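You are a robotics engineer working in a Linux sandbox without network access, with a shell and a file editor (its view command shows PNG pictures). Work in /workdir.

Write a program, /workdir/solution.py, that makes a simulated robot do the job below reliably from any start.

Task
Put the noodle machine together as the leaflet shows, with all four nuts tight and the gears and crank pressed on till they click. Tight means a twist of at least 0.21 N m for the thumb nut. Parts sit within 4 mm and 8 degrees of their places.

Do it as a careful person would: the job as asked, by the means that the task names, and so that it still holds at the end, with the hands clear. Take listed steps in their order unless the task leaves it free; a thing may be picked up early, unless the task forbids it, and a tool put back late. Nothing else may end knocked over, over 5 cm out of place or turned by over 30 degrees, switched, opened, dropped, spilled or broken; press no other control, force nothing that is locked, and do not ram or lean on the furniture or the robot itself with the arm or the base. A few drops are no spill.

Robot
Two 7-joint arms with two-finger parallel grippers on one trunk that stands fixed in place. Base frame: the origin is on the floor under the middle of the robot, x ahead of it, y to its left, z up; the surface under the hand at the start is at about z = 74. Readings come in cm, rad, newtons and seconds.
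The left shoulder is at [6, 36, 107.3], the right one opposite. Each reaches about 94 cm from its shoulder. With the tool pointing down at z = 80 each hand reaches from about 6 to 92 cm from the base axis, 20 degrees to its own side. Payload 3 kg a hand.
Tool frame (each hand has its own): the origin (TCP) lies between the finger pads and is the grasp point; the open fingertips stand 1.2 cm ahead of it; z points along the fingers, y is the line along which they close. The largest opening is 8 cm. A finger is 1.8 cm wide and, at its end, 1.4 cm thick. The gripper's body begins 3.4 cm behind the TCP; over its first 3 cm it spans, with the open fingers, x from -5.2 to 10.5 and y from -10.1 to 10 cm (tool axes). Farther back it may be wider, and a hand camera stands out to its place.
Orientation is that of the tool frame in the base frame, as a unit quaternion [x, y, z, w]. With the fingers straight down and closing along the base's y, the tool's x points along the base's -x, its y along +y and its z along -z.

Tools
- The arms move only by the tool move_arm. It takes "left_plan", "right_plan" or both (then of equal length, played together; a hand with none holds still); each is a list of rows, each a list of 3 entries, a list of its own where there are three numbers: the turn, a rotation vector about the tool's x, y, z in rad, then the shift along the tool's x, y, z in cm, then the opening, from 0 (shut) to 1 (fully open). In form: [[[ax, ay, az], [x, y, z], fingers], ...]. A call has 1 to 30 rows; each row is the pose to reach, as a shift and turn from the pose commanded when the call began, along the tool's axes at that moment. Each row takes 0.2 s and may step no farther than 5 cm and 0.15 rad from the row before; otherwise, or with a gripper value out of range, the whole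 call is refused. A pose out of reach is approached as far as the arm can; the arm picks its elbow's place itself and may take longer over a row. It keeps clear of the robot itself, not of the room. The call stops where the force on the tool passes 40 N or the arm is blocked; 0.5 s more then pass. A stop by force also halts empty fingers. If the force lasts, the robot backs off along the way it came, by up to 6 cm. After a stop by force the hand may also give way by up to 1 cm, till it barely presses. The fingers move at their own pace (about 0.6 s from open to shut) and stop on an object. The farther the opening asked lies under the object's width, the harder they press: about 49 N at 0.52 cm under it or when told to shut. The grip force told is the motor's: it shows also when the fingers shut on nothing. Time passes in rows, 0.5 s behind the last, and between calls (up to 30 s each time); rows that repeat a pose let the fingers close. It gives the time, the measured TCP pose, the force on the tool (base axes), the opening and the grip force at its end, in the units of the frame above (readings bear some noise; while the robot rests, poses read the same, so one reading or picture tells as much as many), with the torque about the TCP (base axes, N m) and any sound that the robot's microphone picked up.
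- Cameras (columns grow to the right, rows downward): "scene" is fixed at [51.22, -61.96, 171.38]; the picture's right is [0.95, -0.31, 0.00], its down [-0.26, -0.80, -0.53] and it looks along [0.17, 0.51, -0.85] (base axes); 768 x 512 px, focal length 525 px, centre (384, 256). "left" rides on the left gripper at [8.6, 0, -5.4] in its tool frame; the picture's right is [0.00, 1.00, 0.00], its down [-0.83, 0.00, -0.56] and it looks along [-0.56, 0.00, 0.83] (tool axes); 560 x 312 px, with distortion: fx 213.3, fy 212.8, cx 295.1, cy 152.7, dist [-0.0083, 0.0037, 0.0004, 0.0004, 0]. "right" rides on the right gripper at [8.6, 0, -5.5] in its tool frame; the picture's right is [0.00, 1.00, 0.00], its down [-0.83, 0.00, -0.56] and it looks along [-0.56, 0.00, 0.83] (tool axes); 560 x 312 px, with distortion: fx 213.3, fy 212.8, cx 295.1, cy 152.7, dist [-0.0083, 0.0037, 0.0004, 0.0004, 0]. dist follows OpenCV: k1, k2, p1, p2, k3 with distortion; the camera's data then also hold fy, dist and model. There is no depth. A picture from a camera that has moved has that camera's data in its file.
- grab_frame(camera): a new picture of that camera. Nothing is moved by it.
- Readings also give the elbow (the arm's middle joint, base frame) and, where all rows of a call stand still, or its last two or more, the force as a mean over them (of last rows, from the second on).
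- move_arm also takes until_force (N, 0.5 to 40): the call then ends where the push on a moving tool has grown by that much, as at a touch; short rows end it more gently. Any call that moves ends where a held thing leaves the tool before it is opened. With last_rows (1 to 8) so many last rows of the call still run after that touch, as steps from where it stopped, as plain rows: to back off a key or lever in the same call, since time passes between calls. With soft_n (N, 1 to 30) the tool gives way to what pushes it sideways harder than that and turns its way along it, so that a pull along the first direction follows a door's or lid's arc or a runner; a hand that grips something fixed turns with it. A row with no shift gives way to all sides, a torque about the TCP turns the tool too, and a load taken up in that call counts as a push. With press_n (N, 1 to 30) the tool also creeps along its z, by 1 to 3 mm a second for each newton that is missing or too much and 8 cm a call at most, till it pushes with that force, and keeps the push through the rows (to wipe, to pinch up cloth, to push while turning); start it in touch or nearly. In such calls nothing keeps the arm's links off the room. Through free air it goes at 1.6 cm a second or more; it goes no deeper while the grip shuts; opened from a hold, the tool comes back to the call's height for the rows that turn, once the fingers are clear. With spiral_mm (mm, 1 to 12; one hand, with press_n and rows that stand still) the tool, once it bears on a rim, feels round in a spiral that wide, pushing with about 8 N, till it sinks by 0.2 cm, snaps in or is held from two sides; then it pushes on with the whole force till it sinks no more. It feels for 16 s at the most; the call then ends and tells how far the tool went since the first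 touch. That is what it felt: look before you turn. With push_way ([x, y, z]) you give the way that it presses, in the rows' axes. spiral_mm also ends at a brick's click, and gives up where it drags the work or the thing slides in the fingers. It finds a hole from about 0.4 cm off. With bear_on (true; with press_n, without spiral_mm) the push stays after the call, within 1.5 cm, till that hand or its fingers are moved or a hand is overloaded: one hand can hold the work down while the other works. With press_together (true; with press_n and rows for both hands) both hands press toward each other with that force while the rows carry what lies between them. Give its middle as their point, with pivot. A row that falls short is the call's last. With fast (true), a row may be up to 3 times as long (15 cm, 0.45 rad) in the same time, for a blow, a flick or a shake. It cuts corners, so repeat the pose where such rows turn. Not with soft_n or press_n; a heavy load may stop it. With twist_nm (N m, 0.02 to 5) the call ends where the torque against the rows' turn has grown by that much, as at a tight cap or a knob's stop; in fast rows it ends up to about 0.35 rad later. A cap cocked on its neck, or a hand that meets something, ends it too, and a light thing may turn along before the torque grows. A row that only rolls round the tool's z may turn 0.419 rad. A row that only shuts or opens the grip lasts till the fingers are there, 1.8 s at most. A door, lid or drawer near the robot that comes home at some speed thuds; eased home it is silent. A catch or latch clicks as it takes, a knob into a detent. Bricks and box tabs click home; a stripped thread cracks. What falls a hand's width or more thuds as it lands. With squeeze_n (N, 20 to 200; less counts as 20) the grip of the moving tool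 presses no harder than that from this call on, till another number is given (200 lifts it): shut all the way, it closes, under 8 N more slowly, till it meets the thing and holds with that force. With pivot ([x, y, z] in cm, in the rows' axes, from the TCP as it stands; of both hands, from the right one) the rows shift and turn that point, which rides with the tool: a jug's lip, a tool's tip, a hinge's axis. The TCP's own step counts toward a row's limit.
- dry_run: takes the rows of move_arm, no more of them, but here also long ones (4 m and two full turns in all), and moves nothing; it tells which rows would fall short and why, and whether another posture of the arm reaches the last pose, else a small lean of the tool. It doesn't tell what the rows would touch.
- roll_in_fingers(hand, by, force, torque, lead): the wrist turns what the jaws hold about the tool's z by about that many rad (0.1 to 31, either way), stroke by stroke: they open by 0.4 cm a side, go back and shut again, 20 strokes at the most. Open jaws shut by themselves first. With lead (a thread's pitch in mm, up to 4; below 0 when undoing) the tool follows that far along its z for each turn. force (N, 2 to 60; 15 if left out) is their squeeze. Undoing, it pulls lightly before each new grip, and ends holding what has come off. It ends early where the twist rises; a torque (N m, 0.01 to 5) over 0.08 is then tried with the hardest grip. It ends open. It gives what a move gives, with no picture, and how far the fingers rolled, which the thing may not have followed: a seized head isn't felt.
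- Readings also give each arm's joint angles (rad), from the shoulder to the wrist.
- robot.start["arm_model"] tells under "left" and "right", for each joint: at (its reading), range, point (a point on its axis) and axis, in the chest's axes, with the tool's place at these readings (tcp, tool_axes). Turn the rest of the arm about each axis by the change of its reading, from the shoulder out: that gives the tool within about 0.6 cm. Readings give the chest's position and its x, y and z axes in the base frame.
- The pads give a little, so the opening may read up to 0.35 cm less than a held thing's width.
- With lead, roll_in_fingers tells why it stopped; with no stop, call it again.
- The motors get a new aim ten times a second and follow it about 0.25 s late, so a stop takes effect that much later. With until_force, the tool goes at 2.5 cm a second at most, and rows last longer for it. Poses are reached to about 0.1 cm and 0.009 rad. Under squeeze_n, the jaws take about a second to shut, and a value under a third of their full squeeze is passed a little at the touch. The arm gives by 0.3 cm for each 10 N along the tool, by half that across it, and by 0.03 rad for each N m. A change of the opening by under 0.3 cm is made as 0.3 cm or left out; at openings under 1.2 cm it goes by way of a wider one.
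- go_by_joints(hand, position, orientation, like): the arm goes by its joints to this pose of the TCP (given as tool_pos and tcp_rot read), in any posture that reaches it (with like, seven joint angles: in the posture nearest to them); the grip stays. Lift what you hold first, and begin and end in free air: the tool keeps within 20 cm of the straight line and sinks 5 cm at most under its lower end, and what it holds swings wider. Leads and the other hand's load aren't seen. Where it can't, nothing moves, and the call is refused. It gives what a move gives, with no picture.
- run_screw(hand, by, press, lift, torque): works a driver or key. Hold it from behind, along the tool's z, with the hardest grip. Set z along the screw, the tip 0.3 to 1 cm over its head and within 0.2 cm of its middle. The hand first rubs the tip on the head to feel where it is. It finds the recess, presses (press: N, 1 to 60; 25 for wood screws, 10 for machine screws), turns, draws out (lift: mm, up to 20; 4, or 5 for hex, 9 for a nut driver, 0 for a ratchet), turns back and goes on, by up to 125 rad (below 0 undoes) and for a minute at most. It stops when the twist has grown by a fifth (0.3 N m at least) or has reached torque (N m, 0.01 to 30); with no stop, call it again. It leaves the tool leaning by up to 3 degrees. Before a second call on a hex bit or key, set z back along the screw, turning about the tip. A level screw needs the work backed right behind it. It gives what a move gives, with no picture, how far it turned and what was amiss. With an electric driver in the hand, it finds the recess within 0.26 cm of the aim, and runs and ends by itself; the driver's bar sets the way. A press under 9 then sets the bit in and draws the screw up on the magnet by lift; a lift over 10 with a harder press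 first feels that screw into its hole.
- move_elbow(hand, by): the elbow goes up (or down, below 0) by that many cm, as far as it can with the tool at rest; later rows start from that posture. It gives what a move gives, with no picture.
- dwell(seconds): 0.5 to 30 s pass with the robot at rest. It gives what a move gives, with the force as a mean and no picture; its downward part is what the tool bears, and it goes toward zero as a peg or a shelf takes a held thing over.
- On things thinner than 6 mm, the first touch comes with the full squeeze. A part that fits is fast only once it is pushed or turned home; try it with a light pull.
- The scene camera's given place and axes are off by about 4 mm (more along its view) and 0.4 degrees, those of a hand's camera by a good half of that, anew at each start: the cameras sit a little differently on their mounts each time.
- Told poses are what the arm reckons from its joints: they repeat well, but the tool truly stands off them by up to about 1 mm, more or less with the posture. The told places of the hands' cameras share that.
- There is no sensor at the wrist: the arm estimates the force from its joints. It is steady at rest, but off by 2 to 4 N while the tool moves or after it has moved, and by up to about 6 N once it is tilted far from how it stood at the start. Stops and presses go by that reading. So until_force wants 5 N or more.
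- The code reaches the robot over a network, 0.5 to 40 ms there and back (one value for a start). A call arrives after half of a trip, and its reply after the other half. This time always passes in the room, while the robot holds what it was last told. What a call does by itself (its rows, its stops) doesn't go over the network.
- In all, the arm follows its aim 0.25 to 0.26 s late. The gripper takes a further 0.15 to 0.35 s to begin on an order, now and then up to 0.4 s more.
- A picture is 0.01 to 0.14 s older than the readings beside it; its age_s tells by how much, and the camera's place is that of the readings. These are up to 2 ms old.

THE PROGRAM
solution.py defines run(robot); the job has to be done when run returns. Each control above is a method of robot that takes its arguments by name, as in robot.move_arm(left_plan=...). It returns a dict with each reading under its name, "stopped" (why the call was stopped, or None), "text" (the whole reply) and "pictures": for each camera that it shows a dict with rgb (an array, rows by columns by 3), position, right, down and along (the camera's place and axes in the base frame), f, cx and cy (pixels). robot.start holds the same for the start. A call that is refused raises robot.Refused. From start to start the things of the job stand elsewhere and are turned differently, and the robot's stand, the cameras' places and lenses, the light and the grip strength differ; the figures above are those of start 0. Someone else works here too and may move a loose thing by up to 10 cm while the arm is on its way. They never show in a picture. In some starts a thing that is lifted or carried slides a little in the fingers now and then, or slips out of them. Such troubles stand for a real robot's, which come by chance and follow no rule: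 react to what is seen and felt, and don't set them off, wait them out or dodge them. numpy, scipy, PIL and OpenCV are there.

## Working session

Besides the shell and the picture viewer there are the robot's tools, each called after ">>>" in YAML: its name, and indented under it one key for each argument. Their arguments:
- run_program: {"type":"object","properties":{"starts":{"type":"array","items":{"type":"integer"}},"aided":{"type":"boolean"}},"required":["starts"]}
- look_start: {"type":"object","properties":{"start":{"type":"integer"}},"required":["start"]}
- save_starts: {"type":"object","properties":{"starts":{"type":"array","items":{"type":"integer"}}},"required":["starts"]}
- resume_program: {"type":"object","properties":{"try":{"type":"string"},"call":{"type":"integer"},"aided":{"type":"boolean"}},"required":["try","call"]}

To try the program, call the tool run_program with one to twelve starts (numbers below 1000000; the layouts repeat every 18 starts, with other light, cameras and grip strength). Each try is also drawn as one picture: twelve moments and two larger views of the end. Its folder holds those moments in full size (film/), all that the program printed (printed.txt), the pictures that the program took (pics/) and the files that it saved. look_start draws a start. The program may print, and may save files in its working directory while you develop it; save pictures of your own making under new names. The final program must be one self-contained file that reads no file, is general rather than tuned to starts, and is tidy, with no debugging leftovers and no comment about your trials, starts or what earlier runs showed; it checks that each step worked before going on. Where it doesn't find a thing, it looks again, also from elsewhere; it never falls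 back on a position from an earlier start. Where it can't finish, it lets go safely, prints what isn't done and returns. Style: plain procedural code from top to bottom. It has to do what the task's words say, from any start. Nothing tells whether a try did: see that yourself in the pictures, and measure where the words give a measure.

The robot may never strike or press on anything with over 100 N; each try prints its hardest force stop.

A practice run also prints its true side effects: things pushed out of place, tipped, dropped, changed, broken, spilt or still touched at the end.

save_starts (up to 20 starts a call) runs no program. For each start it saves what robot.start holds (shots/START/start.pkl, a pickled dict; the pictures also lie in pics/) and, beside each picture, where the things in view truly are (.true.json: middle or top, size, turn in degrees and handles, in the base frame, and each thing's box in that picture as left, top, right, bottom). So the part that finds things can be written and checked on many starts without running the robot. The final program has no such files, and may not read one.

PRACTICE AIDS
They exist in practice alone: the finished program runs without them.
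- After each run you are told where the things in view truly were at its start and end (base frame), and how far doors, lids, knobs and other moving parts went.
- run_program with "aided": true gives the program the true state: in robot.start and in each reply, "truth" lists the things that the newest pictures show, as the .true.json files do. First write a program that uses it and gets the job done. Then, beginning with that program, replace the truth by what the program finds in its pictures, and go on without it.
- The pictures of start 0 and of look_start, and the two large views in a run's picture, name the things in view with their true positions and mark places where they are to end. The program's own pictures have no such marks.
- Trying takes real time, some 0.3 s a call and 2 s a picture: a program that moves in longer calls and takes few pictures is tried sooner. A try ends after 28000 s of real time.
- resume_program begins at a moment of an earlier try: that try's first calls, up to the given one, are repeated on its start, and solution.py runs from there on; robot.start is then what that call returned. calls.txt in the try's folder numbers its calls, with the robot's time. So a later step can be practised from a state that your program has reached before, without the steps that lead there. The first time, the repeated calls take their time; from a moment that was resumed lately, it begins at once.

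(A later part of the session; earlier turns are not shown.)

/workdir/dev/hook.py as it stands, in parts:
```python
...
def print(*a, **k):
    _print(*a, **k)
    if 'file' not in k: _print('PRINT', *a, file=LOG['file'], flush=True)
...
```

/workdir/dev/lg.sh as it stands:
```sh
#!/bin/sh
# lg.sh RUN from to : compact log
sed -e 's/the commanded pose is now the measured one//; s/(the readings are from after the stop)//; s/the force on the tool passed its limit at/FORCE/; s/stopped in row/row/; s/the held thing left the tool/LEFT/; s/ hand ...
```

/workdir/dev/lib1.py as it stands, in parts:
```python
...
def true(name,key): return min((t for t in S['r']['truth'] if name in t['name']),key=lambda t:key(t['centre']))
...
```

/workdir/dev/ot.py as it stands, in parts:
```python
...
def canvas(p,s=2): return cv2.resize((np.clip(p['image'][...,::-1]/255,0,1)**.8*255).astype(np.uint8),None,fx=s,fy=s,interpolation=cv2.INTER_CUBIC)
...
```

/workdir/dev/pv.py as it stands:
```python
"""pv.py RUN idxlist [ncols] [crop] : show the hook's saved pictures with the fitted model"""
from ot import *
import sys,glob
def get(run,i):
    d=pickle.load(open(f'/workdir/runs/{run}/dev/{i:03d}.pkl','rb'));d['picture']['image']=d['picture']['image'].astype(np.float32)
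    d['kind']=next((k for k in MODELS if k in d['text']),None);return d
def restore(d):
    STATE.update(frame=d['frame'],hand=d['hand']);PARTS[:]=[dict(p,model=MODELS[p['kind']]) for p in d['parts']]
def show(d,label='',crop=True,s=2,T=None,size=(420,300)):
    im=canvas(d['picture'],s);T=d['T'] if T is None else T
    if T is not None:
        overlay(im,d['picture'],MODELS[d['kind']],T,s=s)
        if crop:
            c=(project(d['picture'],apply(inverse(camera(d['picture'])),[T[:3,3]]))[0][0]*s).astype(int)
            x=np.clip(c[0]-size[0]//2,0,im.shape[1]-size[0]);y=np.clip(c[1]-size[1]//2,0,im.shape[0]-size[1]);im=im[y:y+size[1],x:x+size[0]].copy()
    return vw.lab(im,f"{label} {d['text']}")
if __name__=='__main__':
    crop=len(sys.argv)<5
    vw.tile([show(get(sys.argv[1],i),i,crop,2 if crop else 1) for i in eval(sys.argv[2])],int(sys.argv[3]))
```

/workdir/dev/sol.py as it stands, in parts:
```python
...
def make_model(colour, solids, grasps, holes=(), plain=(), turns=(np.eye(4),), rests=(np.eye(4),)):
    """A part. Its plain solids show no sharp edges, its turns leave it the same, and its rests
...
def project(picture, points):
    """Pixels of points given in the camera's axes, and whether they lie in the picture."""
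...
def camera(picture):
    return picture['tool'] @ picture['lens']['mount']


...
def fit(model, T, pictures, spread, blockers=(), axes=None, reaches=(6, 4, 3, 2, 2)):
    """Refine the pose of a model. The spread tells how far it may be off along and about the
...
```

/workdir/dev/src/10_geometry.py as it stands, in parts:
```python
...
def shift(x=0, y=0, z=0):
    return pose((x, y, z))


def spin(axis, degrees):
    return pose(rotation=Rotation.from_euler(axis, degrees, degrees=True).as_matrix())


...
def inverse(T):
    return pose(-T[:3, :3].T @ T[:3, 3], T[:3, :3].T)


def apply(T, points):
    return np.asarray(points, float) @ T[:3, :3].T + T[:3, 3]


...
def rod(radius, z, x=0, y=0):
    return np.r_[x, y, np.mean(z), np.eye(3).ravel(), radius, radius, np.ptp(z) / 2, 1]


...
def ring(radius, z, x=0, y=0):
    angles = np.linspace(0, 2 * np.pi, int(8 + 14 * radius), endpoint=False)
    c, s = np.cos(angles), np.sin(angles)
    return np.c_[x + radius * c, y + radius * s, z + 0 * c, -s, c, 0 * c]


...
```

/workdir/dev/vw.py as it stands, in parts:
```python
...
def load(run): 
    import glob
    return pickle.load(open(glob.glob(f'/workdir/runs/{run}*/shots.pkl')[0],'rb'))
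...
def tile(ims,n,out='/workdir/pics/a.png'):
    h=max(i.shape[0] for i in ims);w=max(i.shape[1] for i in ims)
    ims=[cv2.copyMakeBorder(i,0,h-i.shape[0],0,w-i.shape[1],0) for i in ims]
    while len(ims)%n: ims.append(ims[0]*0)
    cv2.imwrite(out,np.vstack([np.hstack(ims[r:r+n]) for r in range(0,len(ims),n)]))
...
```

```bash
cd /workdir/dev; sh lg.sh 026_start23 "state 8 " "CRASH" 170 | grep -vE "roll_in|search|close|gripped" | head -70
```

```text
== state 8 at call 219 cpu 74
[219 493s] plan strap left 0.9 [88.36 21.57 76.14 131.32 104.55 13.36] w 2.57 
[230 520s] held strap 0.71 [0.03 0.02 0.09 -0.02 0.82 0.13] w 1.86 p39
[232 524s] short 0.08 [0. 0.03 -0.08 0.06 0.4 0.09] w 1.83 
[236 529s] seat strap 0.80 [-0.01 -0.09 -0.01 0.1 -0.16 -0.06] w 2.33 p40
== state 9 at call 236 cpu 76
[244 551s] plan strap left 0.6 [88.44 21.61 76.41 129.78 103.77 14.84] w 0.0 
[254 573s] held strap 0.80 [-0.12 0.01 0.05 -0.01 0.88 -0.02] w 1.86 p43
[256 576s] short 1.25 [-0.01 0.08 -1.25 0.07 0. -0.05] w 1.85 
 [257] move_arm [68.82 4.48 87.31] [1.7 -0.8 -2.1] 1.83 the left tool went since the first touch: [0.0, -0.03, -1.12] | row 8 (left: it sank and bears again, or is held f
[257 580s] spiral 0.10 [0.02 0.03 -0.1 -0.39 1.38 -0.28] w 1.83 
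[261 585s] seat strap 0.87 [-0.04 -0.07 -0.01 0.02 -0.11 -0.04] w 2.33 p44
== state 10 at call 261 cpu 78
[261 585s] relay nut right 0.3 [58. -20. 75.66 -90. 155.88 0.] w 2.33 
[270 620s] held nut 0.62 [-0. -0. -0.12 0. -0.11 0.] w 2.67 p46
[275 629s] plan nut left 0.3 [58. -20. 75.66 109.58 142.8 -0.] w 3.76 
[286 656s] held nut 0.73 [-0. 0. -0.06 -0.01 -0.27 0.] w 2.72 p48
[288 659s] short -0.03 [-0.05 -0.02 0.03 0.01 -0.07 0.33] w 2.72 
[292 716s] turned 12 0.08 None -1.09 [0.02 0.05 0.17 0.86 -0.28 147.89] w 4.22 
[295 771s] turned 12 0.08 None -1.09 [0.02 0.05 0.15 0.84 0.81 148.04] w 4.24 
[298 845s] turned 12 0.08 None -1.09 [-0.01 0.08 0.07 0.68 -0.15 147.78] w 4.22 
[301 848s] seat nut 0.81 [-0.02 -0.06 0.08 -0.82 -0.49 0.] w 3.93 p49
== state 11 at call 301 cpu 96
[301 848s] plan nut right 0.3 [67.04 -41.93 75.66 68.76 -166.35 0.01] w 3.93 
[312 875s] held nut 0.60 [-0. 0. -0.05 0.02 0.4 -0.] w 2.7 p51
[314 878s] short 0.09 [-0.01 0.01 -0.09 -0.04 0.25 -0.18] w 2.7 
[318 935s] turned 12 0.08 None -1.09 [-0.02 -0.01 0.11 0.06 1.06 147.95] w 4.24 
[321 991s] turned 12 0.08 None -1.09 [-0.05 0.02 0.14 -0.47 0.5 148.31] w 4.22 
[324 1046s] turned 12 0.08 None -1.09 [-0.02 -0.03 0.14 -0.13 0.77 147.95] w 4.21 
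[327 1049s] seat nut 0.82 [0.04 -0.04 0.09 -0.8 -0.34 0.] w 3.91 p52
== state 12 at call 327 cpu 98
[327 1049s] plan nut right 0.0 [72.15 -25.71 75.66 -90.01 155.87 -0.] w 3.91 
[335 1068s] held nut 0.60 [-0. 0. -0.04 0.01 0.04 -0.] w 2.67 p54
[337 1071s] short -0.01 [-0.01 0.02 0.01 0.59 -0.11 -0.23] w 2.67 
[341 1122s] turned 12 0.08 None -1.08 [-0.03 0.03 0.42 -1.33 0.02 148.15] w 4.19 
[344 1174s] turned 12 0.08 None -1.08 [-0.02 0.01 0.16 0.8 -0.38 148.04] w 4.17 
[347 1227s] turned 12 0.08 None -1.10 [-0.07 0.06 0.07 0.25 0.56 148.38] w 4.17 
[350 1230s] seat nut 0.77 [0.02 -0.03 0.02 -0.6 -0.33 -0.] w 4.17 p55
== state 13 at call 350 cpu 101
[350 1230s] relay nut right 2.9 [68. -24. 75.74 -61.68 148.9 10.88] w 4.17 
[363 1293s] held nut 0.69 [-0.32 -0. 0.18 -0.01 -0.09 -0.01] w 2.7 p58
[368 1303s] plan nut right 0.3 [68. -24. 75.66 -90. 155.88 0.] w 3.8 
 [377] move_arm [68.12 -24.01 90.82] [-0.3 -1.9 -0.2] 0.0 heard: thud | row 7 (right: LEFT; 
PRINT nut: row 7 (right: LEFT; 
[384 1340s] spotted nut 0.70 [61.53 -22.65 73.96 0. -0. -0.06] w 7.96 
[384 1340s] plan nut right 0.0 [61.53 -22.65 75.66 -89.92 155.93 -0.] w 7.96 
[393 1360s] held nut 0.57 [0. -0. 0.13 -0. -0.5 0.] w 2.65 p64
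[395 1363s] short 0.59 [-0.01 -0.06 -0.59 -0.16 -0.15 -0.02] w 2.65 
 [396] move_arm [60.19 -10.85 88.42] [-0.8 -3. 1.2] 2.65 the right tool went since the first touch: [-0.14, -0.34, -1.29] | row 8 (right: it sank and bears again, or is h
[396 1368s] spiral -0.69 [0.37 0.01 0.69 -0.12 -0.41 -0.02] w 2.65 
[400 1376s] turned 12 0.08 the grip shut on nothing 1.50 [0.04 -0.03 -0.11 0.01 0.07 0.22] w 1.46 
[402 1435s] turned 12 0.08 None -1.15 [0.01 0.03 0.2 -0.06 0. 151.74] w 4.13 
[405 1486s] turned 12 0.08 None -1.08 [-0.02 0.03 0.06 -1.11 0.22 148.06] w 4.13 
[408 1489s] seat nut 0.76 [-0.07 0.14 -0.21 -0.36 -0.52 0.] w 4.13 p65
[412 1542s] turned 12 0.08 None -1.08 [-0.1 0.02 0.02 -0.51 0.1 147.83] w 4.13 
[415 1592s] turned 12 0.08 None -1.09 [0.02 0.05 -0.09 0.12 0.12 148.3] w 4.13 
[418 1641s] turned 12 0.08 None -1.09 [-0.03 0.03 0.07 0.33 -0.4 148.3] w 4.17 
[421 1691s] turned 12 0.08 None -1.08 [0.01 0.01 0.04 0.12 -0.67 148.07] w 4.17 
[426 1752s] turned 12 0.08 None -1.08 [-0.05 0.01 0.13 0.91 0.07 147.7] w 4.17 
[429 1805s] turned 12 0.08 the twist at the wrist rose to the torque asked for -1.09 [-0.03 0.02 0.15 -0.63 -0.32 148.96] w 4.17 
 [432] move_arm [60.3 -10.49 91.29] [0.3 -2.1 0.4] 4.17 heard: thud, thud
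[434 1828s] turned 12 0.32 the twist at the wrist rose to the torque asked for 1.25 [-0.07 0. 0.1 0.39 0.23 14.02] w 1.25 
 [435] move_arm [59.88 -10.6 89.71] [-0.7 -2. 1.3] 4.06 row 4 (right: FORCE 66 N ; 
Traceback (most recent call last):
 File "solution.py", line 1398, in run
 if step[0]=='red gear': tighten_nuts()
 ~~~~~~~~~~~~^^
 File "solution.py", line 1265, in tighten_nuts
 move(nut['hand'], within_reach(nut['hand'], tool(nut['hand']) @ shift(z=-4)))
 ~~~~^^^^^^^^^^^^^^^^^^^^^^^^^^^^^^^^^^^^^^^^^^^^^^^^^^^^^^^^^^^^^^^^^^^^^^^^^
```

```bash
cd /workdir/dev; sh lg.sh 026_start23 "\[377\]" "\[393" 100 | grep -oE "(search|close|held) nut.*p[0-9]+" | sed 's/\[.*\]//'; cat > t22.py <<'EOF'
from pv import *
ims=[]
for run,i in eval(sys.argv[1]):
    d=get(run,i);im=canvas(d['picture'],3)
    c=np.array(eval(sys.argv[2])) if d['T'] is None else d['T'][:3,3]
    u=(project(d['picture'],apply(inverse(camera(d['picture'])),[c]))[0][0]*3).astype(int)
    x=np.clip(u[0]-140,0,im.shape[1]-280);y=np.clip(u[1]-120,0,im.shape[0]-240);ims.append(vw.lab(im[y:y+240,x:x+280].copy(),f"{i} {d['text']}"))
vw.tile(ims,int(sys.argv[3]))
EOF
python t22.py "[('026_start23',i) for i in (59,60,61,62,63,64,65,55)]" "(61.5,-22.6,74.5)" 4
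```

```text
search nut w 7.96 p60
search nut w 7.96 p61
search nut w 7.96 p62
close nut 0.56  w 3.8 p63
held nut 0.57  w 2.65 p64
```

View /workdir/pics/a.png

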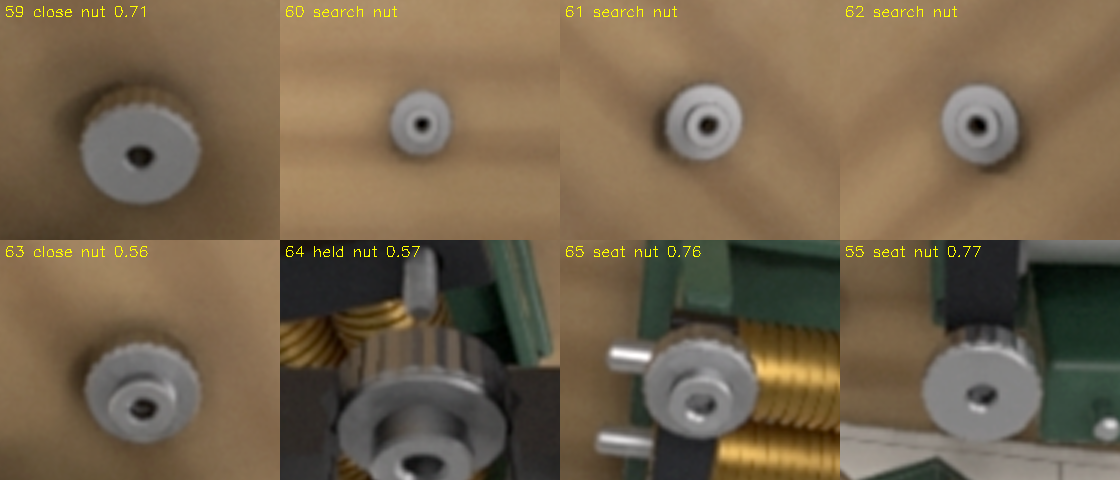

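```bash
cd /workdir/dev; for s in 19 22 25; do sh lg.sh 026_start$s "state 13 " "plan red gear" 150 | grep "roll_in" | tail -8 | sed 's/.*fingers rolled//; s/the twist at the wrist rose to the torque asked for/TW/' | tr '\n' ';'; echo; done; for s in 19 20 22 23 24 25; do grep -hE "seat (chute|crank|.*gear)|short.*" ../runs/026_start$s/log.txt | grep -B1 "seat chute" | cut -c1-110; grep -c "heard: snap" ../runs/026_start$s/log.txt; grep -A1 "heard: snap" ../runs/026_start$s/log.txt | grep -o "pressed [0-9]*" | tr '\n' ' '; done; python pv.py 026_start25 "[32,33]" 2 nocrop
```

```text
: 1.134 | strokes: 3 | stopped: the twist at the wrist rose to the torque ;: 2.164 | strokes: 5 | stopped: the twist at the wrist rose to the torque;: 0.541 | strokes: 2 | stopped: the twist at the wrist rose to the torque;: 0.646 | strokes: 2 | stopped: the twist at the wrist rose to the torqu;: 1.553 | strokes: 3 | stopped: the twist at the wrist rose to the torque a;: 0.489 | strokes: 2 | stopped: the twist at the wrist rose to the torque ;: 0.192 | strokes: 2 | stopped: the twist at the wrist rose to the torque ;: 0.559 | strokes: 2 | stopped: the twist at the wrist rose to the torque a;
: 0.541 | strokes: 2 | stopped: the twist at the wrist rose to the tor;: 0.192 | strokes: 2 | stopped: the twist at the wrist rose to the tor;: 12.008 | strokes: 7;: 0.035 | strokes: 2 | stopped: the twist at the wrist rose to the torqu;: 0.733 | strokes: 2 | stopped: the twist at the wrist rose to the torque;: 1.134 | strokes: 3 | stopped: the twist at the wrist rose to the torque;: 0.017 | strokes: 2 | stopped: the twist at the wrist rose to the torque;: 4.712 | strokes: 4 | stopped: the twist at the wrist rose to the torque;

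3
pressed 23 pressed 30 pressed 30 3
pressed 30 pressed 30 pressed 30 3
pressed 30 pressed 30 pressed 23 [585 2177s] short 0.03 [-0.07  0.05 -0.02 -0.05  0.13 -0.17] w 0.36 
[589 2183s] seat chute 0.72 [ 0.07  0.04  0.03 -0.18 -0.4   0.23] w 0.92 p98
4
pressed 30 pressed 30 [634 1672s] short 0.07 [-0.09  0.03 -0.05 -0.06 -0.29 -0.  ] w 0.36 
[638 1678s] seat chute 0.86 [ 0.1   0.05  0.01  0.33 -0.41  0.12] w 0.91 p135
5
pressed 23 pressed 23 pressed 23 pressed 15 pressed 23 [707 2435s] short 0.08 [-0.11  0.04 -0.06 -0.07  0.01  0.09] w 0.37 
[711 2440s] seat chute 0.92 [ 0.11  0.08 -0.    0.07 -0.52 -0.32] w 0.93 p132
4
pressed 30 pressed 30 pressed 23 pressed 30 
```

View /workdir/pics/a.png

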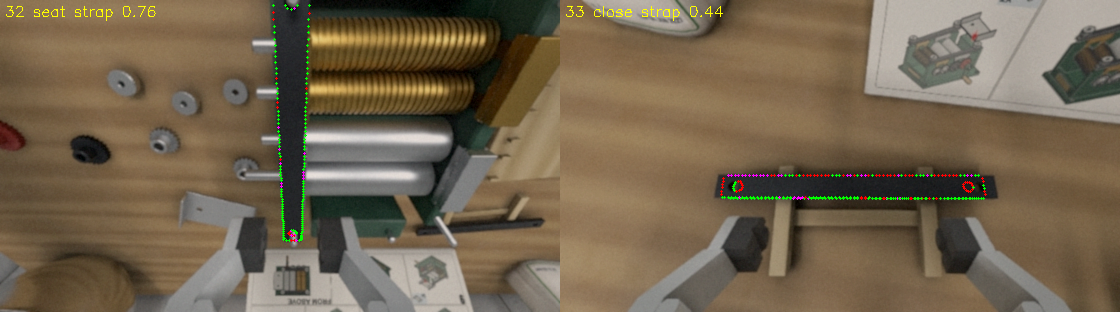

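```bash
cd /workdir/dev
cat > t23.py <<'EOF'
from pv import *
ds=[get('026_start23',i) for i in (61,62,63)];P=[d['picture'] for d in ds];tb=ds[0]['frame'][2,3]
for t in (.7,.8,.9,1,1.1):
    row=[]
    for r in (.62,.66,.7,.74,.78):
        m=make_model('grey',[rod(1.41,(1.6-t,1.6)),rod(r,(0,1.6-t))],[],holes=[ring(.34,1.6),ring(.34,0)])
        row.append(fit(m,shift(61.53,-22.65,tb+1.6)@spin('x',180),P,(1,1,.03,.3,.3,1))[1])
    print(t,np.array(row))
import json
print({t['name']:t.get('size') for t in json.load(open('../shots/0/pics/000_scene.true.json'))['things']})
print([ (k,v) for k,v in ds[2]['truth'][0].items()], len(ds[2]['truth']), [t['name'] for t in ds[2]['truth']])
EOF
python t23.py
```

```text
0.7 [0.64 0.67 0.69 0.68 0.66]
0.8 [0.67 0.7  0.72 0.71 0.69]
0.9 [0.69 0.72 0.74 0.73 0.71]
1 [0.69 0.73 0.75 0.75 0.72]
1.1 [0.68 0.71 0.74 0.73 0.7 ]
{'grooved roller': [3.6, 3.6, 19.4], 'smooth roller': [4.4, 4.4, 19.4], 'long drive roller': [4.4, 4.4, 21.6], 'short keeper': [2.1, 5.7, 3.7], 'long keeper': [2.1, 6.6, 3.7], 'top strap': [21.2, 1.8, 0.8], 'feed chute': [12.0, 7.2, 2.4], 'thumb nut': [2.8, 2.8, 1.7], 'small gear': [3.6, 3.6, 2.2]}Traceback (most recent call last):
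  File "/workdir/dev/t23.py", line 11, in <module>
    print([ (k,v) for k,v in ds[2]['truth'][0].items()], len(ds[2]['truth']), [t['name'] for t in ds[2]['truth']])
                             ~~~~~~~~~~~~~~^^^
IndexError: list index out of range
```

```bash
cd /workdir/dev; grep -hE "(close|held) (crank|chute|red gear|small gear)" ../runs/026_start25/log.txt | awk '{print $3,$4,$5,$NF}' | tr '\n' ';'; L=$(grep -hE "(close|held) (crank|chute|red gear)" ../runs/026_start25/log.txt | grep -oE "p[0-9]+$" | tr -d p | tr '\n' ','); python pv.py 026_start25 "[$L]" 3
```

```text
close red gear p58;held red gear p59;close red gear p60;close small gear p82;close small gear p86;held small gear p87;close small gear p88;close small gear p98;held small gear p99;held small gear p100;held small gear p101;held small gear p102;held small gear p103;held small gear p104;close small gear p108;held small gear p109;held small gear p110;held small gear p111;held small gear p112;held small gear p113;held small gear p114;close crank 0.80 p118;held crank 0.69 p119;close crank 0.74 p120;close chute 0.81 p130;held chute 0.80 p131;
```

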